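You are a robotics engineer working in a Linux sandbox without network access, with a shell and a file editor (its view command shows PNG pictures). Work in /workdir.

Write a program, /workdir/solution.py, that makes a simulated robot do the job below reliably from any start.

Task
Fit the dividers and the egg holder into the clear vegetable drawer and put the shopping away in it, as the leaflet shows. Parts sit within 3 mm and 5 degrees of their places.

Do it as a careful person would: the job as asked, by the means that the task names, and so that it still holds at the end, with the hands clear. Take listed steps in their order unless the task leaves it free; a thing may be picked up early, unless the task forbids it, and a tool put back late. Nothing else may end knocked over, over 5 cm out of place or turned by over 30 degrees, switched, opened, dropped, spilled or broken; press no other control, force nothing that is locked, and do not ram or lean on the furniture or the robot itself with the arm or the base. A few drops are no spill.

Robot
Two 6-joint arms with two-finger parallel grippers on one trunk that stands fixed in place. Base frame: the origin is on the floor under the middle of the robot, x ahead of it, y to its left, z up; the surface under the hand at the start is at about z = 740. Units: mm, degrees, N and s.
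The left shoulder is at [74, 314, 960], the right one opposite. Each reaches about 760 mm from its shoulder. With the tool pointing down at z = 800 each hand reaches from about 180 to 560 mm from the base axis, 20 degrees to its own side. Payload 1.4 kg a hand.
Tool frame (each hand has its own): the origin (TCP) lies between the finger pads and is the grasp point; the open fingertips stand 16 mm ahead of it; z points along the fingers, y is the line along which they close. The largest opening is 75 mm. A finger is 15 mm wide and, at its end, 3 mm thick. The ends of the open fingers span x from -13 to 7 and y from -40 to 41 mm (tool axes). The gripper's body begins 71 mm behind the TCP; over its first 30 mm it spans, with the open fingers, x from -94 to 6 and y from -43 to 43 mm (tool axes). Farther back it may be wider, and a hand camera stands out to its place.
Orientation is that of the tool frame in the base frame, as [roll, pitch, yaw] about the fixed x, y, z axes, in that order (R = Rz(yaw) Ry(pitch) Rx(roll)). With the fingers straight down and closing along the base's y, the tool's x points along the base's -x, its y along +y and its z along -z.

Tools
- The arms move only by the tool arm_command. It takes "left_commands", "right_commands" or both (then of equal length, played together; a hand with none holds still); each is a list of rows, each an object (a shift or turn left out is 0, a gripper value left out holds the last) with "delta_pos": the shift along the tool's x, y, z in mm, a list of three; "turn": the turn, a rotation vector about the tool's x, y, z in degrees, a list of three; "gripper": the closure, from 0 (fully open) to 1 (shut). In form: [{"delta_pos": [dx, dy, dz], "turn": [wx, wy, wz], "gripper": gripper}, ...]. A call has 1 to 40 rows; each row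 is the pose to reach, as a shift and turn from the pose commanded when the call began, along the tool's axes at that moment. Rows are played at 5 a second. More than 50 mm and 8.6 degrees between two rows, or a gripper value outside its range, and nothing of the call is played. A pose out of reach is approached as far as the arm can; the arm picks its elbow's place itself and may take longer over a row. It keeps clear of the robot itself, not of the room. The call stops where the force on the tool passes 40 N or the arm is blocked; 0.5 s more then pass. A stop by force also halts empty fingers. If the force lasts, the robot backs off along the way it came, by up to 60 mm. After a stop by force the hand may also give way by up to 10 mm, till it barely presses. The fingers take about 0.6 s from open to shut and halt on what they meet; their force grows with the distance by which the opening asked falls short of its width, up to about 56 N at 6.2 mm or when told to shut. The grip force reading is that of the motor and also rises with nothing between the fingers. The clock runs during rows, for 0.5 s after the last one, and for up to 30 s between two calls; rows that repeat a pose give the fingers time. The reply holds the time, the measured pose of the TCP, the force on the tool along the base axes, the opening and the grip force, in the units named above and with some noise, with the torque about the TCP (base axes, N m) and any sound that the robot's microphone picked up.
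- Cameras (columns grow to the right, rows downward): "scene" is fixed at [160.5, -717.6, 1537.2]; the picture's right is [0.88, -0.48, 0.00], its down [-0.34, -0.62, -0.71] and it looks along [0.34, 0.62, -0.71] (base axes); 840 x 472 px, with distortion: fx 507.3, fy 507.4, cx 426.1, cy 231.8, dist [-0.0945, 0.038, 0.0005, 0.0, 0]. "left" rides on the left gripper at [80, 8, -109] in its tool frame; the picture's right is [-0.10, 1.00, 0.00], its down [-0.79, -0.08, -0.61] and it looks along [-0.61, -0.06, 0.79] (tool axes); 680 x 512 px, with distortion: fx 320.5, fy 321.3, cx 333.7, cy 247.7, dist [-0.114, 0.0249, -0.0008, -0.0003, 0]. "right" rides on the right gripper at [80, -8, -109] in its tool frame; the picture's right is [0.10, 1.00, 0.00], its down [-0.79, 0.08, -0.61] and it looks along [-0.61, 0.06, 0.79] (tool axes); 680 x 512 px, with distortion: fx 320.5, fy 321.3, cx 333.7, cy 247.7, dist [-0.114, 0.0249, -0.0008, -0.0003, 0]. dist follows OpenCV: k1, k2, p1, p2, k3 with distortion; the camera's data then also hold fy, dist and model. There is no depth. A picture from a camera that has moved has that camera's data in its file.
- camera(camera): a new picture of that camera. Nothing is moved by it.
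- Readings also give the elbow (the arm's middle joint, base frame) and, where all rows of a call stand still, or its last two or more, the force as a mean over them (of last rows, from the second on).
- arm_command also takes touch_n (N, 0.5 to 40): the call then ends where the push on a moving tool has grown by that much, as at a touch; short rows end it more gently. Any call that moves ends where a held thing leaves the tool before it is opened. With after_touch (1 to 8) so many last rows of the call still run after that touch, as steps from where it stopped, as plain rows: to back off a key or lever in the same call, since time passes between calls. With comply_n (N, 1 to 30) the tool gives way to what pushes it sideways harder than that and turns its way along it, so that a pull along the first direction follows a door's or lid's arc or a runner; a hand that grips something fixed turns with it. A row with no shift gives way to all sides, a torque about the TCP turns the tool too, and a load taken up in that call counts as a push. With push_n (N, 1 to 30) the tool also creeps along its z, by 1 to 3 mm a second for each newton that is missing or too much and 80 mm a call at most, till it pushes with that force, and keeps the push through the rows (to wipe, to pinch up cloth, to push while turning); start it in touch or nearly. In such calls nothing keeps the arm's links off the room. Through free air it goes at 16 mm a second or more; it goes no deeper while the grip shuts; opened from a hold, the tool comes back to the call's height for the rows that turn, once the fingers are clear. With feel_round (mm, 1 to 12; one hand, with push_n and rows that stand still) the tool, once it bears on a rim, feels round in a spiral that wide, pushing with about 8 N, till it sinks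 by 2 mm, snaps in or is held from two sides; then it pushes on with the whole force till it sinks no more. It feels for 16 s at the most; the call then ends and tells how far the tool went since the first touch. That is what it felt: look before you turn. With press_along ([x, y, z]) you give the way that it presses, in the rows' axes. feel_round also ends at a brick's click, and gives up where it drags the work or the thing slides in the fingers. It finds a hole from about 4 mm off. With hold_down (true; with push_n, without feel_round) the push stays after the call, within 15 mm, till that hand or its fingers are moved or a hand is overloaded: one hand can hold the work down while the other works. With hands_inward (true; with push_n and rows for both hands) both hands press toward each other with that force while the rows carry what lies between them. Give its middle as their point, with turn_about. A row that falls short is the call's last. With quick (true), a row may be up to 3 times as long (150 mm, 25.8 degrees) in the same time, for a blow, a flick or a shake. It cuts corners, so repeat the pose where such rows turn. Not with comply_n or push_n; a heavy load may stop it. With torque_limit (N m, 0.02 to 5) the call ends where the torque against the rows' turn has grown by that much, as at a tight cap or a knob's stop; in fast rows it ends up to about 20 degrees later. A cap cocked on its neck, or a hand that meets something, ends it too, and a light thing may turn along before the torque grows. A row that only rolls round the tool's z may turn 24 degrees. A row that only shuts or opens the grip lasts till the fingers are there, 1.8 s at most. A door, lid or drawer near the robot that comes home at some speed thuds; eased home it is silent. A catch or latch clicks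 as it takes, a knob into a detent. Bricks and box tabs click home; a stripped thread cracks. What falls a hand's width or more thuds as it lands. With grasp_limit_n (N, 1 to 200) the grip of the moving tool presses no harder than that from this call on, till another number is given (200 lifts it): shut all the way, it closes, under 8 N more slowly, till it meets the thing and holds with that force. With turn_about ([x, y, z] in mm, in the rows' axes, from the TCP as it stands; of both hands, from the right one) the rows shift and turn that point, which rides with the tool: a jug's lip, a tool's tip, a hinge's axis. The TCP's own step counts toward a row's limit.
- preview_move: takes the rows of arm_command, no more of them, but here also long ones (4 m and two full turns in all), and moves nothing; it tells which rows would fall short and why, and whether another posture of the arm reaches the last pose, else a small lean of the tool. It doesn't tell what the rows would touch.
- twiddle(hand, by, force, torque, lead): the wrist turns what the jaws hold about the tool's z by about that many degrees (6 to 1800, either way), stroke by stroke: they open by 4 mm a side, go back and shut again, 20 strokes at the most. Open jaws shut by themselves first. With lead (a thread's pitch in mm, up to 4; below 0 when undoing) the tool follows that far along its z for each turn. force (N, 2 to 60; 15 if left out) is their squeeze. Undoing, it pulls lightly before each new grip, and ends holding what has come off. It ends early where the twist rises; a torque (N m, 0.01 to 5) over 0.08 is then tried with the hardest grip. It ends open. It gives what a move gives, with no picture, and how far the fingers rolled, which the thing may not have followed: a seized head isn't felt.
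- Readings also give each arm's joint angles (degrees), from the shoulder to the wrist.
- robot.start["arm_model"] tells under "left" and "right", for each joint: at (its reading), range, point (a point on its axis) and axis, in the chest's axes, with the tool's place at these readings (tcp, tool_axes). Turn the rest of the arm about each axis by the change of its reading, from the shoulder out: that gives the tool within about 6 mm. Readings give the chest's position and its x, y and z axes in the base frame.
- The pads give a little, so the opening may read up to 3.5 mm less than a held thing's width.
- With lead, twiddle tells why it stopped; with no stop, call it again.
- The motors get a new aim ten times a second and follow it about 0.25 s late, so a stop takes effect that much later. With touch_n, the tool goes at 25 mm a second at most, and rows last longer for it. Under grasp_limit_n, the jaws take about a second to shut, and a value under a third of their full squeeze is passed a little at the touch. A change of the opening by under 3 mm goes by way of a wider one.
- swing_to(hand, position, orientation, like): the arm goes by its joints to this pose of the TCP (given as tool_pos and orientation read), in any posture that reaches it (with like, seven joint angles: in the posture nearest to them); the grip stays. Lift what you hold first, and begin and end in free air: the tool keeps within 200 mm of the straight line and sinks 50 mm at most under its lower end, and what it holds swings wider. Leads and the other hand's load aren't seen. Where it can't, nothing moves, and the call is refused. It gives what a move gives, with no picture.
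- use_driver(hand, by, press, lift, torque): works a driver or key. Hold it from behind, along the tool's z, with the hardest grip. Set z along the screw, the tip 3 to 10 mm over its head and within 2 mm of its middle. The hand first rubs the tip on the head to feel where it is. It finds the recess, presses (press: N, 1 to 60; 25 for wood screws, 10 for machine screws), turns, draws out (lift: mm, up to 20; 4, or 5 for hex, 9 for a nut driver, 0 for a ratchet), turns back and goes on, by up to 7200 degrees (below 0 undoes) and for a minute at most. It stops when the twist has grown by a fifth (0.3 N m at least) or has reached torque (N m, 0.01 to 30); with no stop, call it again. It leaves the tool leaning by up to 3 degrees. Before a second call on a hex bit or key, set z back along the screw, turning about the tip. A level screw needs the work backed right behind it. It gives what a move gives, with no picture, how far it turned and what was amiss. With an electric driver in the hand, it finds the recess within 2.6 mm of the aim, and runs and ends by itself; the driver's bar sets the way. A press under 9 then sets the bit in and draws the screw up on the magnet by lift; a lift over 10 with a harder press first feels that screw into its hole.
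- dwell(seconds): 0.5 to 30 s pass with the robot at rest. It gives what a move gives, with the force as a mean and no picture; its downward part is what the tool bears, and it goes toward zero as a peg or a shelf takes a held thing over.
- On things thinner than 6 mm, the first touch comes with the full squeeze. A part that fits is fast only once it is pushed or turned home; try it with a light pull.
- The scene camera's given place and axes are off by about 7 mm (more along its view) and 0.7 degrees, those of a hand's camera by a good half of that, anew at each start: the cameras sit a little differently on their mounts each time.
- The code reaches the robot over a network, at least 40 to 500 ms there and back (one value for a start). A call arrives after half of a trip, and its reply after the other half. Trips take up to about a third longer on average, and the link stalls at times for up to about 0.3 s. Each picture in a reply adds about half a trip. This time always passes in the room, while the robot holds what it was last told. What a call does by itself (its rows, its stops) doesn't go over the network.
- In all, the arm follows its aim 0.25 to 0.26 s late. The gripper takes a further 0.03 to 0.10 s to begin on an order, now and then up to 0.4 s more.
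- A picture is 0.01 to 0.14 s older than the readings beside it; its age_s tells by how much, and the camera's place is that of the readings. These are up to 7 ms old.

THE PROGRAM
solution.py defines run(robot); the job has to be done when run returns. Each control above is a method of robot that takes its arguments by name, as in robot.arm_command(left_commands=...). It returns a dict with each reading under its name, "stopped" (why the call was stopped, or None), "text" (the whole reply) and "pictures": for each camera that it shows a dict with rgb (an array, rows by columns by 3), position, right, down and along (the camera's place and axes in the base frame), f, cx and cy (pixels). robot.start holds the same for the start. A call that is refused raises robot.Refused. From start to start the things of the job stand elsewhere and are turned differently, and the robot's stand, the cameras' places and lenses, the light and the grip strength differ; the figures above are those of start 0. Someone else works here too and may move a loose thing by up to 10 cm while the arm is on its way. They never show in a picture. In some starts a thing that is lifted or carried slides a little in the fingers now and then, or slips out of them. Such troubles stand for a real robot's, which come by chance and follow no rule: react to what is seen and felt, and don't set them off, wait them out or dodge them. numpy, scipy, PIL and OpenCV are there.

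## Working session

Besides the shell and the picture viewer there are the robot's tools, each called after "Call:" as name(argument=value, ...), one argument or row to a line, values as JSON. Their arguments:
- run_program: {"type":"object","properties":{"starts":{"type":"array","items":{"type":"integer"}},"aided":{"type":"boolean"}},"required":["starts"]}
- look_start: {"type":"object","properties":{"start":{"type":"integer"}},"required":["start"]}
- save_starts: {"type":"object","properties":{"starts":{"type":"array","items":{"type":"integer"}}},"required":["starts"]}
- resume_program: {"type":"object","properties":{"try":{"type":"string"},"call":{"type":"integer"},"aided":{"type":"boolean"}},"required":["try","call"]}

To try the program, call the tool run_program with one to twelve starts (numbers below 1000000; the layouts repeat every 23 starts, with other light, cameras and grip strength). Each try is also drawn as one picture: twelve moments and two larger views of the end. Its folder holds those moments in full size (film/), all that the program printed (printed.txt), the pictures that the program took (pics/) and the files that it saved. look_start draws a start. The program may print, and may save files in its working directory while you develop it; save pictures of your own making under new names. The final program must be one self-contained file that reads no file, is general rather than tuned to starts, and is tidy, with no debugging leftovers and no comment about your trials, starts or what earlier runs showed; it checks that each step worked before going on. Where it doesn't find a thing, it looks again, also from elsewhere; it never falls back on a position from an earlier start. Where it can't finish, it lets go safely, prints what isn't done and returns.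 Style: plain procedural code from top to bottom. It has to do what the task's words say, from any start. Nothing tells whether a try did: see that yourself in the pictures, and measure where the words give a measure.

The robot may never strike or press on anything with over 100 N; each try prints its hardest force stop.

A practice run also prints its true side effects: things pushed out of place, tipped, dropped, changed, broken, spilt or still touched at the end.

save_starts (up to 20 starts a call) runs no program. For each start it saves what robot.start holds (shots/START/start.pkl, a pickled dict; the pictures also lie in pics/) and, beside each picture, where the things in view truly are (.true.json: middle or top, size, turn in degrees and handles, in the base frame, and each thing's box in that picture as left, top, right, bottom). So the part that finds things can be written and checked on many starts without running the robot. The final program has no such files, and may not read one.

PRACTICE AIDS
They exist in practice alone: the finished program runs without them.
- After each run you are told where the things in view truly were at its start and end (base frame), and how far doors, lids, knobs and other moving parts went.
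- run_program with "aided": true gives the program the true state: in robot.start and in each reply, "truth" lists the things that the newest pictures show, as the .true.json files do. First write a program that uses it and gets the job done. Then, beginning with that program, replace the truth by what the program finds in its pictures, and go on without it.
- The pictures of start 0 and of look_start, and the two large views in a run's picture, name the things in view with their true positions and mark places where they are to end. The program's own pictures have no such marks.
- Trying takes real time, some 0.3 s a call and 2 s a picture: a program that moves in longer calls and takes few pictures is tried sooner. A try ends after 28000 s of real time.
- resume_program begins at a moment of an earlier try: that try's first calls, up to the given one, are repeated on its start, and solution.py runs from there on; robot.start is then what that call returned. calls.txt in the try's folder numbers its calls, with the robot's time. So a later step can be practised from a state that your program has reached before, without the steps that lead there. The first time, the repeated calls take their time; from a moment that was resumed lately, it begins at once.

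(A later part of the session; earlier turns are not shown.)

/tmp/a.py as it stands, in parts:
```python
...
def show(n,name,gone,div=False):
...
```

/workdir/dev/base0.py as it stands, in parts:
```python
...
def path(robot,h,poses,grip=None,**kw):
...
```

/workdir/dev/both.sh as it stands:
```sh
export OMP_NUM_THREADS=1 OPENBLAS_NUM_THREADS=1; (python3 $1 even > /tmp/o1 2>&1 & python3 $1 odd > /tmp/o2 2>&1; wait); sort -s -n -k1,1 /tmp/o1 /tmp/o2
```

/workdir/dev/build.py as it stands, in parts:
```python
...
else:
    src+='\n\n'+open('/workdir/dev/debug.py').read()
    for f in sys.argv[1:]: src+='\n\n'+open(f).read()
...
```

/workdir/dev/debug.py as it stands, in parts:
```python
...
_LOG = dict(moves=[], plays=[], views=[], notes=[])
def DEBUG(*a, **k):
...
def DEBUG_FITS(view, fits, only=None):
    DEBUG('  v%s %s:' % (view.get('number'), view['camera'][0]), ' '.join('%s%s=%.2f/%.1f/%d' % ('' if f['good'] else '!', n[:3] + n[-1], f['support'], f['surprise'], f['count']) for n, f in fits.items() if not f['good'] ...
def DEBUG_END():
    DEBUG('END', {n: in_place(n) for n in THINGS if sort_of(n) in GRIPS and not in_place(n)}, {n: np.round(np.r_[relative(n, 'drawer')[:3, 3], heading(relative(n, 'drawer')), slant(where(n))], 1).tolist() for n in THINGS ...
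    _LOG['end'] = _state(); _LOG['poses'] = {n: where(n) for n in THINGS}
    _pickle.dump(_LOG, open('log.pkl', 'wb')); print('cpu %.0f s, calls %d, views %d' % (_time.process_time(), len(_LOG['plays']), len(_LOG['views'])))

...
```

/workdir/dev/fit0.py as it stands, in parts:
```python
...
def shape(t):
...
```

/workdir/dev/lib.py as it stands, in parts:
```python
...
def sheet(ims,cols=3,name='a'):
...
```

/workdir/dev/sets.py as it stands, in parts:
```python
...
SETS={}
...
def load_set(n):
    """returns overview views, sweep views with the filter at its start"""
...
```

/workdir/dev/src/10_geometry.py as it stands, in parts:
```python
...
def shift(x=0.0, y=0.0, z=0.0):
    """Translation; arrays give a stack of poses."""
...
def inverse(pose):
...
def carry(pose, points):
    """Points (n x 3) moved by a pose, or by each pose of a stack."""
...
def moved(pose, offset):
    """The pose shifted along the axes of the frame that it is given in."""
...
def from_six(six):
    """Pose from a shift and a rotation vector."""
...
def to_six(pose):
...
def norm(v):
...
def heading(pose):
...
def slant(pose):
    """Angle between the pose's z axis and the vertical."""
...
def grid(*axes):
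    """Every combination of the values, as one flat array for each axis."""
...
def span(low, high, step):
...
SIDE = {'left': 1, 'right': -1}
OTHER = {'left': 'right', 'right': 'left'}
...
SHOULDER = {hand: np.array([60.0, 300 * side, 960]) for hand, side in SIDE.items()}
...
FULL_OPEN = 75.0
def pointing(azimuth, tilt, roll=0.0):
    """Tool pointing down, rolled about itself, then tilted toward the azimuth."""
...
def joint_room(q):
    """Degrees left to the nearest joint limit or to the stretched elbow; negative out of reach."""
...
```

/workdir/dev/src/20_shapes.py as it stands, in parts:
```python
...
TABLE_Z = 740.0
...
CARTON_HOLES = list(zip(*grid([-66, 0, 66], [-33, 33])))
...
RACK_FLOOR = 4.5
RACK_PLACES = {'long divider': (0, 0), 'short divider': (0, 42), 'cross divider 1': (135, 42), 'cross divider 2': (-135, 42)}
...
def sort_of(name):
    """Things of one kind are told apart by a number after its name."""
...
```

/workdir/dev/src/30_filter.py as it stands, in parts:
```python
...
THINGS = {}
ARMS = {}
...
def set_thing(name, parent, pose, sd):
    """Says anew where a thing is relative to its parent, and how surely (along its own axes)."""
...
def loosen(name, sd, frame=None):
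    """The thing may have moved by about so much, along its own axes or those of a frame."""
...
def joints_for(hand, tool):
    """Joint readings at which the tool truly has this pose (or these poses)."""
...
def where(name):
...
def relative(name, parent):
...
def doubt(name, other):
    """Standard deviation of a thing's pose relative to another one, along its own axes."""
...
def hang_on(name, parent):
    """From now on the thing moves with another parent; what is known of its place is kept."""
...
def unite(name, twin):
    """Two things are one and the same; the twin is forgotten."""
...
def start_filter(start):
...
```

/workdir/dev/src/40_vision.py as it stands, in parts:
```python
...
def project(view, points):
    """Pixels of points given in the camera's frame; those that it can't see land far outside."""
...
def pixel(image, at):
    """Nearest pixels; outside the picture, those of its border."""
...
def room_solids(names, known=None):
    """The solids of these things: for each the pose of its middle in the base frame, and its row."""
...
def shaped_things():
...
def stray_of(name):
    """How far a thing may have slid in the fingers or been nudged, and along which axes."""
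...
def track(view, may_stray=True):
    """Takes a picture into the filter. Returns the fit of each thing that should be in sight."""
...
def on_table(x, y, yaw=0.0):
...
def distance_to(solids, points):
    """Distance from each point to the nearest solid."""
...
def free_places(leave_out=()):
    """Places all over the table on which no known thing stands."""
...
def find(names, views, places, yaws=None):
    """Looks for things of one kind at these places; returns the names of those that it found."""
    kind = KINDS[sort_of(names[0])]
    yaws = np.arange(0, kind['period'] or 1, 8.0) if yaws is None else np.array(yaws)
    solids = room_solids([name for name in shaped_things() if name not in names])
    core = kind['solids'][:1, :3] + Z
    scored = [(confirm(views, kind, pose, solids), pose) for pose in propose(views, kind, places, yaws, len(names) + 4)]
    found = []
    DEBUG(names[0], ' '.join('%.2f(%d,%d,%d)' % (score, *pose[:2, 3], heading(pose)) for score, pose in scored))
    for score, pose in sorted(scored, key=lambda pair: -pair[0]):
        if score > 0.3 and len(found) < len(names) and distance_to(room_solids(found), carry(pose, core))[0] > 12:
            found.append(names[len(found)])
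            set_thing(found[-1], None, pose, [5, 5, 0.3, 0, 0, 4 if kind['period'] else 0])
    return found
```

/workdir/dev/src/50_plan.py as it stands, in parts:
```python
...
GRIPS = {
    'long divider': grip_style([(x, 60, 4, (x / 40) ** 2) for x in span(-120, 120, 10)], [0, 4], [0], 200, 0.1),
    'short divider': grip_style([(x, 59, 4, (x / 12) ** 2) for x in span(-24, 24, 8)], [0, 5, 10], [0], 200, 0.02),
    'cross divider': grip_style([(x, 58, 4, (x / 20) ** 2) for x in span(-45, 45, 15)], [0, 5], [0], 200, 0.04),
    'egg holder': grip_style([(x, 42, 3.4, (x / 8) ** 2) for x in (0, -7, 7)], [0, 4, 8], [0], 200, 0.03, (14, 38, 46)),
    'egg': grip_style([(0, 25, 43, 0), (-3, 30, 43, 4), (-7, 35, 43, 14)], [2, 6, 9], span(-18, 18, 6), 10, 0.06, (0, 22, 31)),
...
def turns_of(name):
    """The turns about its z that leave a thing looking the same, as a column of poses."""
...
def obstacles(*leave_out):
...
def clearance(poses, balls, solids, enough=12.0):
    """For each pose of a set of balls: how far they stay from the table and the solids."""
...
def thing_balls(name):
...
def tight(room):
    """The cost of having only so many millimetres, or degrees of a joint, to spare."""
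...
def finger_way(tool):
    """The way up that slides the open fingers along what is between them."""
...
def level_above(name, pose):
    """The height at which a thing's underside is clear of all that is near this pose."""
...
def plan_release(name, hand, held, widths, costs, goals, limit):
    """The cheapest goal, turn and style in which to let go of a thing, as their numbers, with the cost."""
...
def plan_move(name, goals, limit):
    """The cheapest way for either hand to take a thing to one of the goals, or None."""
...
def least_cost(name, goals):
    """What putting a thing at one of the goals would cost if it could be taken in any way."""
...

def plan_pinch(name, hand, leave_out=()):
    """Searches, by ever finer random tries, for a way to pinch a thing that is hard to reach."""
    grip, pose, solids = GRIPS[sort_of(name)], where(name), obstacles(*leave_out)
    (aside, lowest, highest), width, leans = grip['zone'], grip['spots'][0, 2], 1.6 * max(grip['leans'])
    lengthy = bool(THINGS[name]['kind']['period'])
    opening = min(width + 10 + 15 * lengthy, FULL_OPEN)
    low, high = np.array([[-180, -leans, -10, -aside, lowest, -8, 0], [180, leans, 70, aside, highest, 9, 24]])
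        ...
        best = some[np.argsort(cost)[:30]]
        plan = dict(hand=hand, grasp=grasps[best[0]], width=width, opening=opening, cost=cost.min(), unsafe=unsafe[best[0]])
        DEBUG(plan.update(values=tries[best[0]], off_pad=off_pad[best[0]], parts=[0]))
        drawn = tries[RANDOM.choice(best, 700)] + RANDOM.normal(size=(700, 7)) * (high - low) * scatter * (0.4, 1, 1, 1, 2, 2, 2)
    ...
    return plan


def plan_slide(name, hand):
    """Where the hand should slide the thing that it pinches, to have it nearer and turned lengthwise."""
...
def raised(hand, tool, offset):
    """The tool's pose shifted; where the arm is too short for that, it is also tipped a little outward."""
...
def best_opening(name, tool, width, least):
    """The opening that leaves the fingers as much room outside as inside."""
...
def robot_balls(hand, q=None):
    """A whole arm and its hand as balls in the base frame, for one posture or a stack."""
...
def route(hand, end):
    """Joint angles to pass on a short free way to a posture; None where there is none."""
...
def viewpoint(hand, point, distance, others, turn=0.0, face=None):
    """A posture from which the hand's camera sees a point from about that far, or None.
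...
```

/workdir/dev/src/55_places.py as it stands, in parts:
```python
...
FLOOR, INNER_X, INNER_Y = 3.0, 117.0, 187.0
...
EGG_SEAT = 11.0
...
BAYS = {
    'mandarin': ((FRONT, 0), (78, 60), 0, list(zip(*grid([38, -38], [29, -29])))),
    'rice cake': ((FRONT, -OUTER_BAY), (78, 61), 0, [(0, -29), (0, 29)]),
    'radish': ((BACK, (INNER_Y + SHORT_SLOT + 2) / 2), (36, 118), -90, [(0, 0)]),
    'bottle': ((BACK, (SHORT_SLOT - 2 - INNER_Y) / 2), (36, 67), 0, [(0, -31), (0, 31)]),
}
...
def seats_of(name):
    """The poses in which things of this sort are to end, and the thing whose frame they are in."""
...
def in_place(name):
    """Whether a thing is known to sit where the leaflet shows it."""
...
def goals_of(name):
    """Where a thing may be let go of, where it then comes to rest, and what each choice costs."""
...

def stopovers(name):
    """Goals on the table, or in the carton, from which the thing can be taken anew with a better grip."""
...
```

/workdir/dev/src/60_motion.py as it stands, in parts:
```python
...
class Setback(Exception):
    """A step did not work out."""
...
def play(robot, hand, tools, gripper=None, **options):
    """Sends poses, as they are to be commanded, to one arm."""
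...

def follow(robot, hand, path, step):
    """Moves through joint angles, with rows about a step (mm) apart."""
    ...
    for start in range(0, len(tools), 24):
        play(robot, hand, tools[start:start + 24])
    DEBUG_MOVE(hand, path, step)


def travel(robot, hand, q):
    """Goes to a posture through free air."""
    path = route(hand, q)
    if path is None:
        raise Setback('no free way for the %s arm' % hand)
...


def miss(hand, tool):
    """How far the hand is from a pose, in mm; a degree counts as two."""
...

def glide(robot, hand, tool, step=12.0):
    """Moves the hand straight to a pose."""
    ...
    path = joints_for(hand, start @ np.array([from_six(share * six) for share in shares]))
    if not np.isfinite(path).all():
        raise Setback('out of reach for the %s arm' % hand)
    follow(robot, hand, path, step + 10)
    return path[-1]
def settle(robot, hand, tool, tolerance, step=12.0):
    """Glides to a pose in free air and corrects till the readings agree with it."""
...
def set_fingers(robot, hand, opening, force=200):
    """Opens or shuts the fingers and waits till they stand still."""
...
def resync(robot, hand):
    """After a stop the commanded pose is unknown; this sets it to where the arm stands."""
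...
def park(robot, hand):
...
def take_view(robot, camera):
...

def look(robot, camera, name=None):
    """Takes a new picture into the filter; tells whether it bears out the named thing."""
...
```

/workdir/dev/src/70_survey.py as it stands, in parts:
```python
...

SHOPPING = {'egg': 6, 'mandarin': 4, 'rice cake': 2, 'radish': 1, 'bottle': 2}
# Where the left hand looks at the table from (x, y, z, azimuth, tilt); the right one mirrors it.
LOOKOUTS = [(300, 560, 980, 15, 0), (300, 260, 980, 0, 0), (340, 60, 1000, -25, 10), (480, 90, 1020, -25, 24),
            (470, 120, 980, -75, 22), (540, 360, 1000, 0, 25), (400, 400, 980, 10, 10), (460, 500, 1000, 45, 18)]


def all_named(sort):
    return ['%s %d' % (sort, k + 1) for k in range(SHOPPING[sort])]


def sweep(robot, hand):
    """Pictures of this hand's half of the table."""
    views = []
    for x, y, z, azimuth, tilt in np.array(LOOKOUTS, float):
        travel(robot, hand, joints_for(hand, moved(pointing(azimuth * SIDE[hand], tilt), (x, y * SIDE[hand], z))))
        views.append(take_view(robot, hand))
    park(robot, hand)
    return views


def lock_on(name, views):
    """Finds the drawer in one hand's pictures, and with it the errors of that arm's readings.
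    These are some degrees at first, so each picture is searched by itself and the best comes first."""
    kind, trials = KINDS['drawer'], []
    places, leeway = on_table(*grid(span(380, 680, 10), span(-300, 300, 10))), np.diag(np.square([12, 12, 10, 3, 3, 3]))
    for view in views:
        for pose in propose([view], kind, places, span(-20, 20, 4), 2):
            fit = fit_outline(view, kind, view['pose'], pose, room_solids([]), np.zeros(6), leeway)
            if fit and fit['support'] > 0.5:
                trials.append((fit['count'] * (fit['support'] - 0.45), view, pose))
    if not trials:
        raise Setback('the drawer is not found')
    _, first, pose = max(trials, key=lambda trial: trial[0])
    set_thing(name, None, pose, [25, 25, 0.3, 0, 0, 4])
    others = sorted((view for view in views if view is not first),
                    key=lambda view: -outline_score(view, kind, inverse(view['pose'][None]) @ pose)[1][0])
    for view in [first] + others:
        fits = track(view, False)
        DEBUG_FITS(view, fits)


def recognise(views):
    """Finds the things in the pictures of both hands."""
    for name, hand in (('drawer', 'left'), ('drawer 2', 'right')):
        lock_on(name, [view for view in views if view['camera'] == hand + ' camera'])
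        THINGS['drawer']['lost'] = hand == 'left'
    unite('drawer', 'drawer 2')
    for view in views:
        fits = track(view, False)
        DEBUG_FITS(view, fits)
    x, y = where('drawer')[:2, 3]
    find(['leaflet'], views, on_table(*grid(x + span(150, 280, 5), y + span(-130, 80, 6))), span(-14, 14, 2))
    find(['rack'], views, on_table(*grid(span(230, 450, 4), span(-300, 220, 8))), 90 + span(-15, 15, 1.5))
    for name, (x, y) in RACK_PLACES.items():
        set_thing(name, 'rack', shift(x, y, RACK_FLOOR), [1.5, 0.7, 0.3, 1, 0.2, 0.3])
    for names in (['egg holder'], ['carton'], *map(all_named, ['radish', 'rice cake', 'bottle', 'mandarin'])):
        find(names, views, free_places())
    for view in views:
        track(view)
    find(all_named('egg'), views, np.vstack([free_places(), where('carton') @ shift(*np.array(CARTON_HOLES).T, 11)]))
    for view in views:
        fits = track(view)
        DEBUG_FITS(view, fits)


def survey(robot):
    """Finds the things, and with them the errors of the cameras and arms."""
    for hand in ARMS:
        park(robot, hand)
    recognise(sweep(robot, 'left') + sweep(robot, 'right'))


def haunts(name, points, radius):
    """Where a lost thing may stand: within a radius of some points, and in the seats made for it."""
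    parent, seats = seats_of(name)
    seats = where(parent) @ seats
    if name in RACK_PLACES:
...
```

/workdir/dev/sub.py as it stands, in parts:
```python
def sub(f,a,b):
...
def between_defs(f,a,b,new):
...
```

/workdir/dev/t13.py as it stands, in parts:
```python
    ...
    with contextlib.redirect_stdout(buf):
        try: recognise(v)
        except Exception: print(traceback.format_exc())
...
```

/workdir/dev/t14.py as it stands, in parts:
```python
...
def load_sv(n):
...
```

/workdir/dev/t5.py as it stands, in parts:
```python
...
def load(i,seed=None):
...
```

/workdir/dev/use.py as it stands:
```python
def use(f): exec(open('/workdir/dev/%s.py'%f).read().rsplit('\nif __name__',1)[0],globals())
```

```bash
cd /workdir; cp -r dev/src /tmp/src_ctx5; python3 - <<'E'
exec(open('/workdir/dev/sub.py').read())
# ---- motion
sub('60_motion.py','''def follow(robot, hand, path, step):''','''def follow(robot, hand, path, step, **options):''')
sub('60_motion.py','''        play(robot, hand, tools[start:start + 24])''','''        play(robot, hand, tools[start:start + 24], **options)''')
sub('60_motion.py','''    path = route(hand, q)
    if path is None:''','''    path = route(hand, q) if joint_room(q) > -2 else None
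    if path is None:''')
sub('60_motion.py','''def glide(robot, hand, tool, step=12.0):''','''def glide(robot, hand, tool, step=12.0, **options):''')
sub('60_motion.py','''    if not np.isfinite(path).all():
        raise Setback('out of reach for the %s arm' % hand)
    follow(robot, hand, path, step + 10)''','''    if not np.isfinite(path[-1]).all():
        raise Setback('out of reach for the %s arm' % hand)
    follow(robot, hand, path[np.isfinite(path).all(1)], step + 10, **options)''')
between_defs('60_motion.py','def look(',None,'''def look(robot, camera):
    """Takes a new picture into the filter; returns the names of the things that it bears out.
    A thing that should be in plain sight and is not there is marked as lost."""
    view = take_view(robot, camera)
    fits = track(view)
    DEBUG_FITS(view, fits, [arm['holds'] for arm in ARMS.values()] + ['drawer'])
    seen = [name for name in shaped_things() if name in fits and fits[name]['good']]
    for name in shaped_things() if seen else ():
        if name in fits and fits[name]['support'] < 0.17 and fits[name]['count'] > 60 and THINGS[name]['parent'] is None:
            THINGS[name]['lost'] = name != 'leaflet'
            DEBUG('  GONE', name)
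    return seen
''')
# ---- survey
between_defs('70_survey.py','SHOPPING =','def lock_on','''SHOPPING = {'egg': 6, 'mandarin': 4, 'rice cake': 2, 'radish': 1, 'bottle': 2}
# Where the left hand looks at the table from (x, y, z, azimuth, tilt); the right one mirrors it.
LOOKOUTS = [(300, 560, 980, 15, 0), (300, 260, 980, 0, 0), (340, 60, 1000, -25, 10), (480, 90, 1020, -25, 24),
            (470, 120, 980, -75, 22), (540, 360, 1000, 0, 25), (400, 400, 980, 10, 10), (460, 500, 1000, 45, 18)]


def all_named(sort):
    return ['%s %d' % (sort, k + 1) for k in range(SHOPPING[sort])]


def missing(names):
    return [name for name in names if name not in shaped_things()]


def sweep(robot, turn):
    """Pictures of the whole table, with the hands turned by so much from their usual lookouts."""
    views = []
    for hand, side in SIDE.items():
        park(robot, OTHER[hand])
        for x, y, z, azimuth, tilt in np.array(LOOKOUTS, float):
            q = joints_for(hand, moved(pointing(azimuth * side + turn, tilt), (x, y * side + turn, z)))
            if joint_room(q) > 0 and route(hand, q) is not None:
                travel(robot, hand, q)
                set_fingers(robot, hand, FULL_OPEN)
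                views.append(take_view(robot, hand))
        park(robot, hand)
    return views


def track_all(views):
    for view in views:
        fits = track(view)
        DEBUG_FITS(view, fits, [])


''')
sub('70_survey.py','''    if not trials:
        raise Setback('the drawer is not found')
''','''    if not trials:
        return False
''')
between_defs('70_survey.py','''    for view in [first] + others:''',None,'''    for view in [first] + others:
        track(view, False)
    return True


def find_drawer(views):
    """Locks both arms on to the drawer; tells whether each has seen it."""
    for name, hand in (('drawer', 'left'), ('drawer 2', 'right')):
        if not lock_on(name, [view for view in views if view['camera'] == hand + ' camera']):
            return False
        THINGS['drawer']['lost'] = hand == 'left'
    unite('drawer', 'drawer 2')
    for view in views:
        track(view, False)
    return True


def carton_holes():
    return shift(*np.array(CARTON_HOLES).T, EGG_SEAT)


def find_rest(views):
    """Looks in the pictures for all that is not found yet; tells whether nothing is missing any more."""
    x, y = where('drawer')[:2, 3]
    if missing(['leaflet']):
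        find(['leaflet'], views, on_table(*grid(x + span(150, 280, 5), y + span(-130, 80, 6))), span(-14, 14, 2))
    if missing(['rack']) and find(['rack'], views, on_table(*grid(span(230, 450, 4), span(-300, 220, 8))), 90 + span(-15, 15, 1.5)):
        for name, (x, y) in RACK_PLACES.items():
            set_thing(name, 'rack', shift(x, y, RACK_FLOOR), [1.5, 0.7, 0.3, 1, 0.2, 0.3])
    loose = [['egg holder'], ['carton'], *map(all_named, ['radish', 'rice cake', 'bottle', 'mandarin'])]
    for names in filter(None, map(missing, loose)):
        find(names, views, free_places())
    track_all(views)
    if missing(all_named('egg')):
        holes = [] if missing(['carton']) else [where('carton') @ carton_holes()]
        find(missing(all_named('egg')), views, np.vstack([free_places()] + holes))
        track_all(views)
    return not missing(sum(loose, ['leaflet', 'rack']) + all_named('egg'))


def survey(robot):
    """Finds the things, and with them the errors of the cameras and arms."""
    views = []
    for turn in (0, 20, -20):
        views += sweep(robot, turn)
        if ('drawer' in shaped_things() or find_drawer(views)) and find_rest(views):
            break
    if missing(['drawer', 'leaflet', 'rack']):
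        raise Setback('not found: %s' % ', '.join(missing(['drawer', 'leaflet', 'rack'])))


def haunts(name, points, radius):
    """Where a lost thing may stand: within a radius of some points, also in the seats made for it."""
    sort = sort_of(name)
    places = [free_places([other for other in THINGS if THINGS[other]['parent'] == name])]
    if sort in GRIPS:
        parent, seats = seats_of(name)
        places.append(where(parent) @ seats)
    if name in RACK_PLACES:
        x, y = RACK_PLACES[name]
        return np.vstack([places[-1], where('rack') @ shift(x + span(-20, 20, 4), y, RACK_FLOOR)])
    if sort in GRIPS:
        places.append(where('drawer') @ shift(*grid(span(-100, 100, 5), span(-170, 170, 5)), FLOOR))
    if sort == 'egg' and not missing(['carton']):
        places.append(where('carton') @ carton_holes())
    places = np.vstack(places)
    return places[(norm(places[:, None, :2, 3] - points[:, :2]) < radius).any(1)]


def peek(robot, point, distance, turn, hand=None):
    """A picture of a point from the nearer hand, or the given one; None where it has no view of it."""
    hand = hand or min(ARMS, key=lambda hand: norm(SHOULDER[hand] - point))
    park(robot, OTHER[hand])
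    q = viewpoint(hand, point, distance, robot_balls(OTHER[hand]), turn)
    if q is None or route(hand, q) is None:
        return None
    travel(robot, hand, q)
    set_fingers(robot, hand, FULL_OPEN)
    return take_view(robot, hand)


def seek(robot, name):
    """Looks for a lost thing where it was, then from other sides, then all over the table."""
    thing = THINGS[name]
    thing['sought in vain'] = thing.get('sought in vain', 0) + 1
    points = np.array([where(name)[:3, 3], thing.get('taken from', where(name))[:3, 3]])
    points[:, 2] = TABLE_Z + 25
    points = points[:1] if norm(points[0] - points[1]) < 100 else points[::-1]
    views, yaws = [], [0.0] if name in RACK_PLACES else None
    for turns in ([0, 45], [-45], None):
        new = [peek(robot, point, 330, turn) for point in points for turn in turns] if turns else sweep(robot, 0)
        track_all(filter(None, new))
        views += filter(None, new)
        if views and find([name], views, haunts(name, points, 170 if turns else 999), yaws):
            thing.update({'lost': False, 'sought in vain': 0})
            loosen(name, [0, 0, 1, 1, 1, 0])
            track_all(views)
            if name != 'drawer' and (abs(relative(name, 'drawer')[:2, 3]) < (INNER_X, INNER_Y)).all():
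                hang_on(name, 'drawer')
            DEBUG('  found', name, where(name)[:3, 3], 'was', points[-1])
            return


def seek_lost(robot):
    """Seeks all that is lost, the large things first."""
    lost = [name for name, thing in THINGS.items() if thing.get('lost') and thing.get('sought in vain', 0) < 2]
    for name in sorted(lost, key=lambda name: -THINGS[name]['kind']['size']):
        seek(robot, name)
''')
sub('40_vision.py','''        if score > 0.3 and len(found) < len(names) and distance_to(room_solids(found), carry(pose, core))[0] > 12:
''','''        alike = [name for name in shaped_things() if THINGS[name]['kind'] is kind and (name in found or name not in names)]
        if score > 0.3 and len(found) < len(names) and distance_to(room_solids(alike), carry(pose, core))[0] > 12:
''')
# ---- places
between_defs('55_places.py','def stopovers',None,'''def carton_holes():
    return shift(*np.array(CARTON_HOLES).T, EGG_SEAT)


def stopovers(name):
    """Goals on the table, or in the carton, from which the thing can be taken anew with a better grip."""
    parent, seats = seats_of(name)
    target, (poses, rows) = (where(parent) @ seats)[:, :3, 3].mean(0), obstacles(name)
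    rests = on_table(*grid(span(245, 720, 25), span(-620, 560, 25), span(-90, 90, 45) if THINGS[name]['kind']['period'] else [0]))
    costs = tight(clearance(moved(rests, 100 * Z), thing_balls(name)[::4], (moved(poses, 100 * Z), rows), 40) / 4 - 3)
    if sort_of(name) == 'egg' and 'carton' in shaped_things():
        holes = where('carton') @ carton_holes()
        rests = np.vstack([rests, holes])
        costs = np.r_[costs + 4, tight(clearance(holes, thing_balls(name), obstacles(name, 'carton'), 40) / 4 + 2)]
    costs[norm(rests[:, :3, 3] - where(name)[:3, 3]) < 30] = np.inf
    costs = np.array([costs + ((norm((rests[:, :3, 3] - shoulder)[:, :2]) - 400) / 90) ** 2
                      + (max(norm((target - shoulder)[:2]) - 480, 0) / 60) ** 2 for shoulder in SHOULDER.values()])
    best = np.unique(np.argsort(costs)[:, :25])
    return dict(parent=None, rests=rests[best], releases=moved(rests[best], 1.2 * Z), costs=costs[:, best].min(0) - costs.min())
''')
sub('70_survey.py','''def carton_holes():
    return shift(*np.array(CARTON_HOLES).T, EGG_SEAT)


''','')
E
cat > dev/src/80_job.py <<'E'
# ---------------------------------------------------------------- handling one thing

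# How far a thing may be from where it is thought to be in the fingers, along the tool's axes.
GRIPPED_SD = np.array([1, 0.3, 1, 0.7, 1.5, 0.5])
CARRIED_SD = np.array([1, 0.1, 1.5, 0.2, 2.5, 0.2])


def is_part(name):
    return sort_of(name) not in SHOPPING


def lose(name, why):
    """Marks a thing as one to be sought; returns the setback that this is."""
    THINGS[name]['lost'] = True
    return Setback(why % name)


def hover_over(robot, hand, tool, way, least):
    """Travels to a place over a pose, as high as a hand should pass over things if the arm reaches."""
    heights = span(least, max(least, 85), 10)
    room = joint_room(joints_for(hand, moved(tool, heights[:, None] * way)))
    travel(robot, hand, joints_for(hand, raised(hand, tool, heights[room > 4].max(initial=least) * way)))


def rise(robot, hand, height):
    """Raises the hand along its fingers, or with what it holds straight up, as far as it reaches."""
    tool = where(hand)
    for up in span(max(height, 0), 0, 10)[:-1]:
        above = raised(hand, tool, up * (Z if ARMS[hand]['holds'] else finger_way(tool)))
        if joint_room(joints_for(hand, above)) > -1:
            glide(robot, hand, above)
            return


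def draw_out(robot, hand):
    """Raises the hand out from among the things."""
    rise(robot, hand, TABLE_Z + 95 - robot_balls(hand)[:, 2].min())


def grip(robot, name, plan):
    """Looks at a thing from close by and shuts the fingers on it."""
    hand, thing = plan['hand'], THINGS[name]
    arm, planned, known = ARMS[hand], where(name) @ plan['grasp'], shaped_things()
    way = finger_way(planned)
    park(robot, OTHER[hand])
    hover_over(robot, hand, planned, way, level_above(name, where(name)) - where(name)[2, 3])
    set_fingers(robot, hand, plan.get('opening') or best_opening(name, planned, plan['width'], 6))
    look(robot, hand)
    if missing(known):
        raise Setback('not where it was: %s' % ', '.join(missing(known)))
    glide(robot, hand, raised(hand, planned, 50 * way))
    loosen(name, [1.5, 1.5, 0, 0, 0, 0.5 * bool(thing['kind']['period'])])
    if name not in look(robot, hand):
        raise lose(name, 'the %s is not where it was')
    tool = where(name) @ plan['grasp']
    if missing(known) or norm(tool[:3, 3] - planned[:3, 3]) > 7 or joint_room(joints_for(hand, tool)) < -1.5:
        raise Setback('the %s has to be taken in another way' % name)
    settle(robot, hand, raised(hand, tool, 22 * way), 2.2)
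    glide(robot, hand, tool, 6)
    DEBUG('   at grasp, miss', to_six(inverse(tool) @ where(hand)), 'opening', arm['opening'])
    if miss(hand, tool) > 6:
        raise lose(name, 'the fingers met something on their way to the %s')
    set_fingers(robot, hand, 0, GRIPS[sort_of(name)]['force'])
    DEBUG('   gripped', arm['opening'], 'miss', to_six(inverse(tool) @ where(hand)))
    if not plan['width'] * 0.75 - 4 < arm['opening'] < plan['width'] / np.cos(np.radians(plan.get('askew', 0))) + 4:
        raise lose(name, 'the fingers did not close on the %s')
    arm.update(holds=name, gripped=arm['opening'])
    thing['taken from'] = where(name)
    in_plane = from_six(to_six(inverse(tool) @ where(hand)) * (1, 0, 1, 0, 1, 0))
    set_thing(name, hand, inverse(plan['grasp'] @ in_plane), np.zeros(6))
    loosen(name, GRIPPED_SD, where(hand))


def still_holds(hand):
    arm = ARMS[hand]
    return arm['holds'] is not None and arm['opening'] > 0.7 * arm['gripped'] - 1


def check_hold(robot, hand, cameras, sd):
    """Feels that the thing is still in the fingers and looks where it sits there now.
    Tells whether the last of the cameras saw it."""
    name = ARMS[hand]['holds']
    if not still_holds(hand):
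        raise Setback('the %s has left the fingers' % name)
    loosen(name, sd, where(hand))
    return [name in look(robot, camera) for camera in cameras][-1]


def tool_to_put(hand, pose):
    """The pose of the hand that puts what it holds at this pose."""
    return pose @ relative(hand, ARMS[hand]['holds'])


def watch(robot, hand, pose, busy_tool, turn):
    """Brings the free hand to where it sees a divider go in; returns the camera to watch with."""
    busy = OTHER[hand]
    others = robot_balls(busy, np.array([ARMS[busy]['joints'], joints_for(busy, busy_tool)])).reshape(-1, 4)
    q = viewpoint(hand, pose[:3, 3] + 80 * Z, 330, others, turn, pose[:3, 1])
    if q is None:
        return 'scene'
    travel(robot, hand, q)
    return hand


def bring_over(robot, hand, goals, turn):
    """Carries the held thing over the goal that suits its present seat in the fingers best. Returns the
    poses of its release and of its rest, in the frame of the goals' parent, and the camera that sees it."""
    name, parent = ARMS[hand]['holds'], goals['parent']
    for _ in range(3):
        grasp, turns = relative(hand, name), turns_of(name)
        best, cost = plan_release(name, hand, turns @ grasp, np.array([ARMS[hand]['gripped'] + 2]), np.zeros(1), goals, 60)
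        if best is None:
            raise Setback('there is no room to put the %s down' % name)
        release, rest = (goals[key][best[0]] @ turns[best[1], 0] for key in ('releases', 'rests'))
        pose = where(parent) @ release
        tool = tool_to_put(hand, pose)
        hover_over(robot, hand, tool, Z, level_above(name, pose) - pose[2, 3])
        cameras = [hand, watch(robot, OTHER[hand], pose, tool, turn)] if name in RACK_PLACES else [hand]
        seen = check_hold(robot, hand, cameras, CARRIED_SD)
        DEBUG('   slid', to_six(inverse(relative(hand, name)) @ grasp), 'doubt', doubt(name, parent or 'drawer'), 'cost %.1f' % cost, cameras, seen)
        if not seen:
            loosen(name, *stray_of(name))
        elif norm(to_six(inverse(grasp) @ relative(hand, name))) < 6:
            break
    return release, rest, cameras[-1]


def off_by(name, pose):
    """How far the two ends of a thing's underside are from where they should be, along its axes."""
    ends = THINGS[name]['kind']['solids'][0, 3] * np.array([X, -X])
    return carry(inverse(pose) @ where(name), ends) - ends


def lower(robot, hand, parent, release, camera):
    """Lowers the held thing in stages, and makes good at each what the pictures show."""
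    name = ARMS[hand]['holds']
    for up in [88, 72, 45] if name in RACK_PLACES else [22]:
        for _ in range(4):
            settle(robot, hand, tool_to_put(hand, moved(where(parent) @ release, up * Z)), 3, 8)
            loosen('drawer', [0.3, 0.3, 0, 0, 0, 0.08])
            seen = check_hold(robot, hand, [camera], CARRIED_SD / 3)
            off = off_by(name, moved(where(parent) @ release, up * Z))
            DEBUG('   stage', up, 'off', off.ravel(), 'doubt', doubt(name, parent or 'drawer'), seen)
            if missing(['drawer']) or (is_part(name) and up > 50 and not seen):
                raise Setback('the %s is not seen over its place' % name)
            if abs(off[:, :2]).max() < (2.5 if sort_of(name) in BAYS else 1.4) and abs(off[:, 2]).max() < 3:
                break
            if off[:, 2].max() > 5:
                raise Setback('the %s does not go down' % name)
    tool = tool_to_put(hand, where(parent) @ release)
    glide(robot, hand, tool, 6)
    DEBUG('   at release, miss', to_six(inverse(tool) @ where(hand)))
    if miss(hand, tool) > 7:
        raise Setback('the %s does not go down' % name)


def let_go(robot, hand, parent, rest):
    """Opens the fingers as far as there is room and draws the hand out."""
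    arm = ARMS[hand]
    name, tool = arm['holds'], where(hand)
    drop = max(where(name)[2, 3] - (where(parent) @ rest)[2, 3], 0)
    set_fingers(robot, hand, best_opening(name, tool, arm['gripped'] + 2, 4))
    arm.update(holds=None, load=0.0)
    rolls = 3 + drop / 2 if sort_of(name) in ('egg', 'mandarin', 'radish') else 0.7
    set_thing(name, parent, rest, [1.5 + drop / 6, 1.5 + drop / 6, 1, rolls, rolls * (sort_of(name) == 'egg') + 0.3, 0.7 + drop / 10])
    if parent == 'egg holder':
        loosen(parent, [1, 1, 0, 0, 0, 0.5])
    rise(robot, hand, max(level_above(name, where(name)) + 12 - tool[2, 3], 45))


def inspect(robot, name, hand=None):
    """Looks at a thing from where its outline is in good sight; if it isn't seen, it counts as lost."""
    point = carry(where(name), THINGS[name]['kind']['solids'][:1, :3] * 1.8)[0]
    for turn in (0, 45, -45):
        view = peek(robot, point, 230 + THINGS[name]['kind']['size'] / 2, turn, hand)
        if view and track(view).get(name, {}).get('good'):
            return
    THINGS[name]['lost'] = True


def put_down(robot, hand, goals):
    """Puts the held thing down at one of the goals, with a few tries, and looks how it ends."""
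    name = ARMS[hand]['holds']
    for turn in (0, 45, -45):
        try:
            release, rest, camera = bring_over(robot, hand, goals, turn)
            lower(robot, hand, goals['parent'], release, camera)
            break
        except Setback as setback:
            if turn < 0 or not still_holds(hand):
                raise
            print('again: %s' % setback)
            DEBUG('AGAIN', setback)
            draw_out(robot, hand)
    let_go(robot, hand, goals['parent'], rest)
    if name not in look(robot, camera):
        inspect(robot, name, hand)
    DEBUG('   ends', to_six(inverse(where(goals['parent']) @ rest) @ where(name)), 'in drawer', relative(name, 'drawer')[:3, 3], in_place(name))


def move(robot, name, goals, plan):
    """Grips a thing and carries it to one of the goals; without goals, slides it nearer over the table."""
    hand = plan['hand']
    THINGS[name]['moves'] = THINGS[name].get('moves', 0) + 1
    DEBUG_PLAN(name, goals, plan)
    grip(robot, name, plan)
    if goals:
        ARMS[hand]['load'] = GRIPS[sort_of(name)]['mass']
        rise(robot, hand, level_above(name, where(name)) - where(name)[2, 3])
        put_down(robot, hand, goals)
    else:
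        glide(robot, hand, plan_slide(name, hand), 6)
        DEBUG('   slid to', where(name)[:3, 3], 'opening', ARMS[hand]['opening'])
        if not still_holds(hand):
            raise Setback('the %s has left the fingers' % name)
        let_go(robot, hand, None, on_table(*where(name)[:2, 3], heading(where(name))))
        loosen(name, *stray_of(name))
        inspect(robot, name, hand)


def free_hands(robot):
    """After a setback: puts back what is still held, and gets the fingers clear."""
    for hand, arm in ARMS.items():
        name = arm['holds']
        if still_holds(hand):
            draw_out(robot, hand)
            back = THINGS[name]['taken from'][None]
            put_down(robot, hand, dict(parent=None, rests=back, releases=back, costs=np.zeros(1)))
        elif name:
            arm.update(holds=None, load=0.0)
            hang_on(name, None)
            THINGS[name]['lost'] = True
        elif robot_balls(hand)[:, 2].min() < TABLE_Z + 90:
            set_fingers(robot, hand, min(arm['opening'] + 5, FULL_OPEN))
        draw_out(robot, hand)


# ---------------------------------------------------------------- the job

STEPS = [['long divider'], ['short divider'], ['cross divider 1', 'cross divider 2'], ['egg holder'], *map(all_named, SHOPPING)]


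def distance_of(name):
    return min(norm((where(name)[:3, 3] - shoulder)[:2]) for shoulder in SHOULDER.values())


def choose_direct(names):
    """A move that puts one of these things in its place, the farthest one if it can be done well."""
    for name in sorted(names, key=distance_of, reverse=True):
        goals = goals_of(name)
        limit = 40 if name in RACK_PLACES else least_cost(name, goals) + 5 + 4 * THINGS[name].get('moves', 0)
        if plan := plan_move(name, goals, limit):
            return name, goals, plan
    return None


def choose_nearer(names):
    """A move that brings one of these things to where it can be gripped better."""
    names = sorted((name for name in names if name not in RACK_PLACES), key=distance_of)
    for name in names:
        goals = stopovers(name)
        if plan := plan_move(name, goals, 14 + 3 * THINGS[name].get('moves', 0)):
            return name, goals, plan
    pinches = [(name, plan_pinch(name, hand)) for name in names for hand in ARMS]
    name, plan = min(pinches, key=lambda pinch: pinch[1]['cost'], default=(None, None))
    if plan is None or plan['cost'] > 35:
        raise Setback('no way to take it was found')
    return name, None if sort_of(name) in ('mandarin', 'rice cake', 'radish') else stopovers(name), plan


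def behind_drawer(name):
    """Whether the dividers, once they are in, will be in the way of the hand that takes this thing."""
    x, y = relative(name, 'drawer')[:2, 3] if name in shaped_things() else (0, 0)
    return x > INNER_X and abs(y) < INNER_Y + 15


def work_on(robot, names, is_due, choose):
    """Moves things of one sort for as long as any is due; tells whether none is any more."""
    for _ in range(4 + 5 * len(names)):
        try:
            free_hands(robot)
            seek_lost(robot)
            due = [name for name in names if is_due(name)]
            able = [name for name in due if name in shaped_things() and THINGS[name].get('moves', 0) < 8]
            if not able:
                return not due
            move(robot, *choose(able))
        except (Setback, robot.Refused) as setback:
            print('setback with the %s: %s' % (sort_of(names[0]), setback))
            DEBUG('SETBACK', setback)
    return not any(map(is_due, names))


def review(robot):
    """Looks into the drawer from both sides, and closer at whatever is not seen there."""
    seen = set()
    for hand, side in SIDE.items():
        for turn in (-30, 30):
            view = peek(robot, carry(where('drawer'), np.array([[0, 80 * side, 40]]))[0], 300, turn, hand)
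            fits = track(view) if view else {}
            DEBUG_FITS(view or dict(camera='?'), fits, [])
            seen.update(name for name in fits if fits[name]['good'])
    for name in sum(STEPS, []):
        if name not in seen and in_place(name):
            DEBUG('  not seen in review', name)
            inspect(robot, name)


def not_done():
    return [name for name in sum(STEPS, []) if not in_place(name)]


def do_job(robot):
    survey(robot)
    for sort in SHOPPING:
        work_on(robot, all_named(sort), behind_drawer, choose_nearer)
    for _ in range(3):
        for names in STEPS:
            done = work_on(robot, names, lambda name: not in_place(name), lambda able: choose_direct(able) or choose_nearer(able))
            if not done and is_part(names[0]):
                return
        review(robot)
        if not not_done():
            return


def set_down(robot, hand):
    """The last resort: lowers what the hand holds till it touches something, and opens."""
    try:
        glide(robot, hand, moved(where(hand), (TABLE_Z - robot_balls(hand)[:, 2].min()) * Z), 5, touch_n=10)
    except Setback:
        pass
    set_fingers(robot, hand, min(ARMS[hand]['opening'] + 12, FULL_OPEN))
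    name, ARMS[hand]['holds'] = ARMS[hand]['holds'], None
    hang_on(name, None)


def retire(robot, hand):
    """Leaves a hand empty and clear of everything."""
    if ARMS[hand]['holds']:
        set_down(robot, hand)
    draw_out(robot, hand)
    park(robot, hand)


def run(robot):
    start_filter(robot.start)
    for hand in ARMS:
        resync(robot, hand)
    for work in (do_job, free_hands, lambda robot: retire(robot, 'left'), lambda robot: retire(robot, 'right')):
        try:
            work(robot)
        except (Setback, robot.Refused) as setback:
            print('given up: %s' % setback)
    print('not done: %s' % ', '.join(not_done()) if not_done() else 'everything is in its place')
E
python3 - <<'E'
exec(open('/workdir/dev/sub.py').read())
sub('50_plan.py','''        plan = dict(hand=hand, grasp=grasps[best[0]], width=width, opening=opening, cost=cost.min(), unsafe=unsafe[best[0]])
        DEBUG(plan.update(values=tries[best[0]], off_pad=off_pad[best[0]], parts=[0]))''','''        plan = dict(hand=hand, grasp=grasps[best[0]], width=width, opening=opening, cost=cost.min(), askew=askew[best[0]])
        DEBUG(plan.update(values=tries[best[0]], off_pad=off_pad[best[0]], parts=[unsafe[best[0]]]))''')
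sub('50_plan.py','''def plan_pinch(name, hand, leave_out=()):''','''def plan_pinch(name, hand):''')
sub('50_plan.py','''where(name), obstacles(*leave_out)
    (aside''','''where(name), obstacles()
    (aside''')
s=open('/workdir/dev/debug.py').read()
s=s.replace('''def DEBUG_END():''','''def DEBUG_PLAN(name, goals, plan):
    DEBUG('>>', name, 'to', goals and (goals['parent'] or 'stopover'), plan['hand'], 'cost %.1f' % plan['cost'], np.round(plan['parts'], 1), 'at', where(name)[:2, 3].round(), 'grasp', plan['grasp'][:3, 3], 'tilt %.0f' % (180 - slant(plan['grasp'])), 'call', len(_LOG['plays']), 'view', len(_LOG['views']), *(['PINCH', plan['values'], 'off pad %.1f' % plan['off_pad']] if 'values' in plan else []))
def DEBUG_END():''')
s=s.replace("    DEBUG('END',","    if 'drawer' in THINGS: DEBUG('END',")
open('/workdir/dev/debug.py','w').write(s)
E
cat > dev/t15.py <<'E'
exec(open('/workdir/dev/t14.py').read().rsplit('\nif __name__',1)[0])
def d2(p,g):
    if 'best' not in p: return 'PINCH %s %.1f %s off %.1f'%(p['hand'][0],p['cost'],p['values'].round(),p['off_pad'])
    k=p['best'][0]; rel=g['releases'][k]; tool=where(g['parent'])@rel@p['held']
    return '%s %s %.1f t%.0f l%.0f up%.0f (%.1f,%.1f,%.1f)'%('->' if g['parent'] else 'RELAY %s'%rel[:3,3].round(),p['hand'][0],p['cost'],180-slant(tool),np.degrees(np.arcsin(tool[2,1])),rel[2,3]-g['rests'][k][2,3],*p['parts'])
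def fake(n,nm,g,p):
    THINGS[nm]['moves']=THINGS[nm].get('moves',0)+1; txt=d2(p,g); h=p['hand']
    if 'best' in p: set_thing(nm,g['parent'],g['rests'][p['best'][0]],[0]*6)
    else:
        tool=where(nm)@p['grasp']; q0=ARMS[h]['joints']; ARMS[h].update(joints=joints_for(h,tool),opening=p['width'])
        txt+=' hover room %.1f'%joint_room(joints_for(h,raised(h,tool,(level_above(nm,where(nm))-where(nm)[2,3])*finger_way(tool))))
        set_thing(nm,h,inverse(p['grasp']),[0]*6)
        if g:
            best,c=plan_release(nm,h,turns_of(nm)@p['grasp'],np.array([p['width']]),np.zeros(1),g,60)
            if best is None: txt+=' NO RELEASE'; set_thing(nm,None,g['rests'][0],[0]*6)
            else: set_thing(nm,None,g['rests'][best[0]],[0]*6); txt+=' release %.1f'%c
        else:
            T=plan_slide(nm,h)@inverse(p['grasp']); set_thing(nm,None,on_table(*T[:2,3],heading(T)),[0]*6); txt+=' slide by %.0f'%norm(T[:3,3]-(tool@inverse(p['grasp']))[:3,3])
        txt+=' to %s'%where(nm)[:3,3].round(); ARMS[h].update(joints=q0,opening=75)
    if p['cost']>{'radish':16}.get(sort_of(nm),10) or not (g and g['parent']): print('%d %-12s %s'%(n,nm,txt),flush=True)
def sim(n):
    load_sv(n); t=time.process_time()
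    jobs=[(all_named(s),behind_drawer,choose_nearer) for s in SHOPPING]+[(ns,lambda m:not in_place(m),lambda a:choose_direct(a) or choose_nearer(a)) for ns in STEPS]
    for names,due,choose in jobs:
        for _ in range(14):
            able=[m for m in names if due(m) and THINGS[m].get('moves',0)<8]
            if not able: break
            try: fake(n,*choose(able))
            except Setback as e: print(n,able,e); break
    print(n,'cpu %.0f'%(time.process_time()-t),not_done(),flush=True)
if __name__=='__main__':
    ns=sorted(SETS) if sys.argv[1]=='all' else sorted(SETS)[0::2] if sys.argv[1]=='even' else sorted(SETS)[1::2] if sys.argv[1]=='odd' else list(map(int,sys.argv[1].split(',')))
    for n in ns: sim(n)
E
sed -i 's/try: recognise(v)/try: find_drawer(v); find_rest(v)/' dev/t13.py
python3 dev/build.py; time bash dev/both.sh dev/t15.py
```

```text
2154 lines
0 egg 4        -> l 13.0 t45 l6 up4 (6.7,1.3,0.0)
0 egg 1        -> l 10.5 t19 l12 up4 (6.5,1.0,0.0)
0 mandarin 3   RELAY [ 395. -522.  741.] r 2.8 t20 l0 up1 (0.7,0.0,2.1)
0 rice cake 1  -> r 10.7 t24 l24 up32 (2.2,0.0,7.1)
0 cpu 35 []
2 egg 2        PINCH l 4.5 [ 20. -26.  33.   0.  27.  -1.   9.] off -6.7 hover room 13.9 release 2.8 to [395. 511. 740.]
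2 rice cake 2  -> r 10.6 t24 l24 up32 (2.2,0.0,7.1)
2 cpu 41 []
3 egg 1        -> l 10.5 t19 l12 up4 (6.5,1.0,0.0)
3 rice cake 1  -> r 10.7 t24 l24 up32 (2.2,0.1,7.1)
3 bottle 1     RELAY [ 420. -472.  741.] r 1.2 t50 l0 up1 (1.2,0.1,0.0)
3 cpu 41 []
4 rice cake 1  -> r 10.8 t24 l24 up32 (2.2,0.0,7.1)
4 cpu 31 []
5 rice cake 2  PINCH r 7.1 [-151.    0.   58.   24.   24.    2.   11.] off -4.6 hover room 6.2 slide by 147 to [ 587. -439.  740.]
5 rice cake 2  -> r 11.5 t21 l8 up32 (0.9,0.1,8.4)
5 cpu 38 []
6 egg 2        -> l 10.2 t40 l6 up4 (6.5,0.5,0.0)
6 mandarin 3   PINCH r 10.2 [  2. -21.  59.   0.  27.   1.  16.] off 0.1 hover room 8.9 slide by 160 to [ 617. -614.  740.]
6 mandarin 3   RELAY [ 245. -620.  741.] r 1.3 t40 l0 up1 (1.2,0.1,0.0)
6 rice cake 1  -> r 10.6 t24 l24 up32 (2.2,0.0,7.1)
6 cpu 47 []
7 egg 2        -> l 10.2 t35 l6 up4 (6.3,0.4,0.0)
7 rice cake 2  -> r 11.0 t17 l8 up32 (0.8,0.0,8.4)
7 cpu 34 []
9 rice cake 2  -> r 10.6 t24 l24 up32 (2.2,0.0,7.1)
9 bottle 1     RELAY [ 420. -472.  741.] r 1.5 t55 l0 up1 (1.4,0.1,0.0)
9 cpu 37 []
24 egg 2        PINCH r 9.2 [ 2.  5. 39.  0. 31.  3.  9.] off -3.8 hover room 2.3 release 13.9 to [ 295. -620.  740.]
24 rice cake 2  -> r 10.6 t24 l24 up32 (2.2,0.0,7.1)
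24 cpu 34 []
31 rice cake 1  -> r 10.8 t13 l8 up32 (0.8,0.0,8.4)
31 cpu 29 []
33 rice cake 2  -> r 10.6 t24 l24 up32 (2.2,0.0,7.1)
33 bottle 2     RELAY [ 420. -472.  741.] r 3.4 t60 l0 up1 (2.4,1.0,0.0)
33 cpu 44 []
34 egg 1        -> l 10.5 t19 l12 up4 (6.5,1.1,0.0)
34 rice cake 1  -> r 10.6 t24 l24 up32 (2.2,0.0,7.1)
34 cpu 36 []
35 rice cake 2  -> r 10.6 t24 l24 up32 (2.2,0.0,7.1)
35 cpu 41 []
36 mandarin 2   PINCH r 7.0 [ -3. -18.  60.   0.  27.   6.  15.] off -0.5 hover room 7.9 slide by 160 to [ 588. -528.  740.]
36 rice cake 2  -> r 10.6 t24 l24 up32 (2.2,0.0,7.1)
36 cpu 48 []
37 rice cake 1  -> r 10.6 t24 l24 up32 (2.2,0.0,7.1)
37 cpu 36 []
38 rice cake 1  -> r 10.6 t24 l24 up32 (2.2,0.0,7.1)
38 cpu 34 []
39 rice cake 2  -> r 10.6 t24 l24 up32 (2.2,0.0,7.1)
39 cpu 40 []
40 rice cake 2  -> r 10.6 t24 l24 up32 (2.2,0.0,7.1)
40 cpu 40 []
41 egg 2        -> l 10.5 t19 l12 up4 (6.5,1.0,0.0)
41 rice cake 1  -> r 10.6 t24 l24 up32 (2.2,0.0,7.1)
41 bottle 1     RELAY [ 420. -472.  741.] r 1.5 t55 l0 up1 (1.4,0.0,0.0)
41 cpu 33 []
42 rice cake 1  -> r 10.6 t24 l24 up32 (2.2,0.0,7.1)
42 cpu 32 []
43 long divider -> l 15.7 t55 l0 up0 (10.7,0.0,0.0)
43 mandarin 3   PINCH r 9.1 [-31.  22.  60.   0.  27.   6.  16.] off 0.1 hover room 8.8 slide by 20 to [ 766. -442.  740.]
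43 mandarin 3   PINCH r 1.8 [-12.  -0.  59.   0.  27.   2.  11.] off -4.6 hover room 6.9 slide by 20 to [ 748. -433.  740.]
43 mandarin 3   RELAY [ 245. -620.  741.] r 2.8 t55 l0 up1 (1.9,0.8,0.0)
43 rice cake 1  -> r 11.0 t24 l24 up32 (2.1,0.2,7.1)
43 cpu 60 []
44 rice cake 2  -> r 10.8 t24 l24 up32 (2.1,0.0,7.1)
44 cpu 33 []
45 mandarin 3   PINCH r 5.4 [-13.  16.  60.   0.  27.   5.  14.] off -1.7 hover room 7.8 slide by 160 to [ 624. -276.  740.]
45 rice cake 1  -> r 11.0 t13 l8 up32 (0.8,0.0,8.4)
45 cpu 40 []
real	8m4.202s
user	14m26.231s
sys	0m17.203s
```

```bash
cd /workdir; cat > dev/t16.py <<'E'
exec(open('/workdir/dev/t14.py').read().rsplit('\nif __name__',1)[0])
ims=[]
for n in map(int,sys.argv[1].split(',')):
    o,v=load_set(n); s,pv=pickle.load(open('/workdir/dev/sv_%d.pkl'%n,'rb'))
    xs,ys=np.meshgrid(np.arange(1000,50,-2.),np.arange(900,-1000,-2.),indexing='ij'); P=np.stack([xs,ys,0*xs+740],-1)
    acc=np.zeros(P.shape); w=np.zeros(P.shape[:2])+1e-9
    for view,(pose,_) in zip(v,pv):
        C=carry(inverse(pose),P.reshape(-1,3)).reshape(P.shape); at=project(view,C); ok=~pixel(view['masked'],at); k=ok/norm(C)**8*1e20
        acc+=pixel(view['picture']['rgb'],at)*k[...,None]; w+=k
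    im=np.ascontiguousarray((255*(acc/w[...,None]/255)**.6).astype(np.uint8)[:,:,::-1])
    cv2.rectangle(im,(int((900-560)/2),int((1000-720)/2)),(int((900+620)/2),int((1000-245)/2)),(0,255,0),1); ims.append(im)
sheet(ims,2)
E
python3 dev/t16.py 6,43,24,3,40,45; python3 - <<'E'
exec(open('/workdir/dev/use.py').read()); use('t14')
P=[]
for n in SETS:
    load_sv(n)
    pts=np.vstack([carry(where(m),THINGS[m]['kind']['edges'][:,:3]) for m in shaped_things() if m!='leaflet'])
    print(n,pts.min(0)[:2].round(),pts.max(0)[:2].round(),end='; ')
E
```

```text
0 [ 293. -451.] [739. 571.]; 2 [ 264. -624.] [751. 419.]; 3 [ 217. -635.] [739. 474.]; 4 [ 253. -529.] [744. 560.]; 5 [ 292. -582.] [755. 461.]; 6 [ 286. -710.] [787. 356.]; 7 [ 238. -702.] [730. 376.]; 9 [ 234. -631.] [761. 416.]; 24 [ 222. -593.] [685. 461.]; 31 [ 285. -506.] [792. 566.]; 33 [ 228. -671.] [779. 403.]; 34 [ 240. -620.] [715. 464.]; 35 [ 211. -606.] [729. 470.]; 36 [ 239. -621.] [773. 415.]; 37 [ 234. -490.] [687. 557.]; 38 [ 253. -578.] [683. 499.]; 39 [ 216. -609.] [737. 394.]; 40 [ 221. -705.] [702. 380.]; 41 [ 287. -557.] [762. 518.]; 42 [ 285. -523.] [725. 557.]; 43 [ 286. -664.] [810. 374.]; 44 [ 252. -462.] [758. 611.]; 45 [ 270. -535.] [810. 519.]; 
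```

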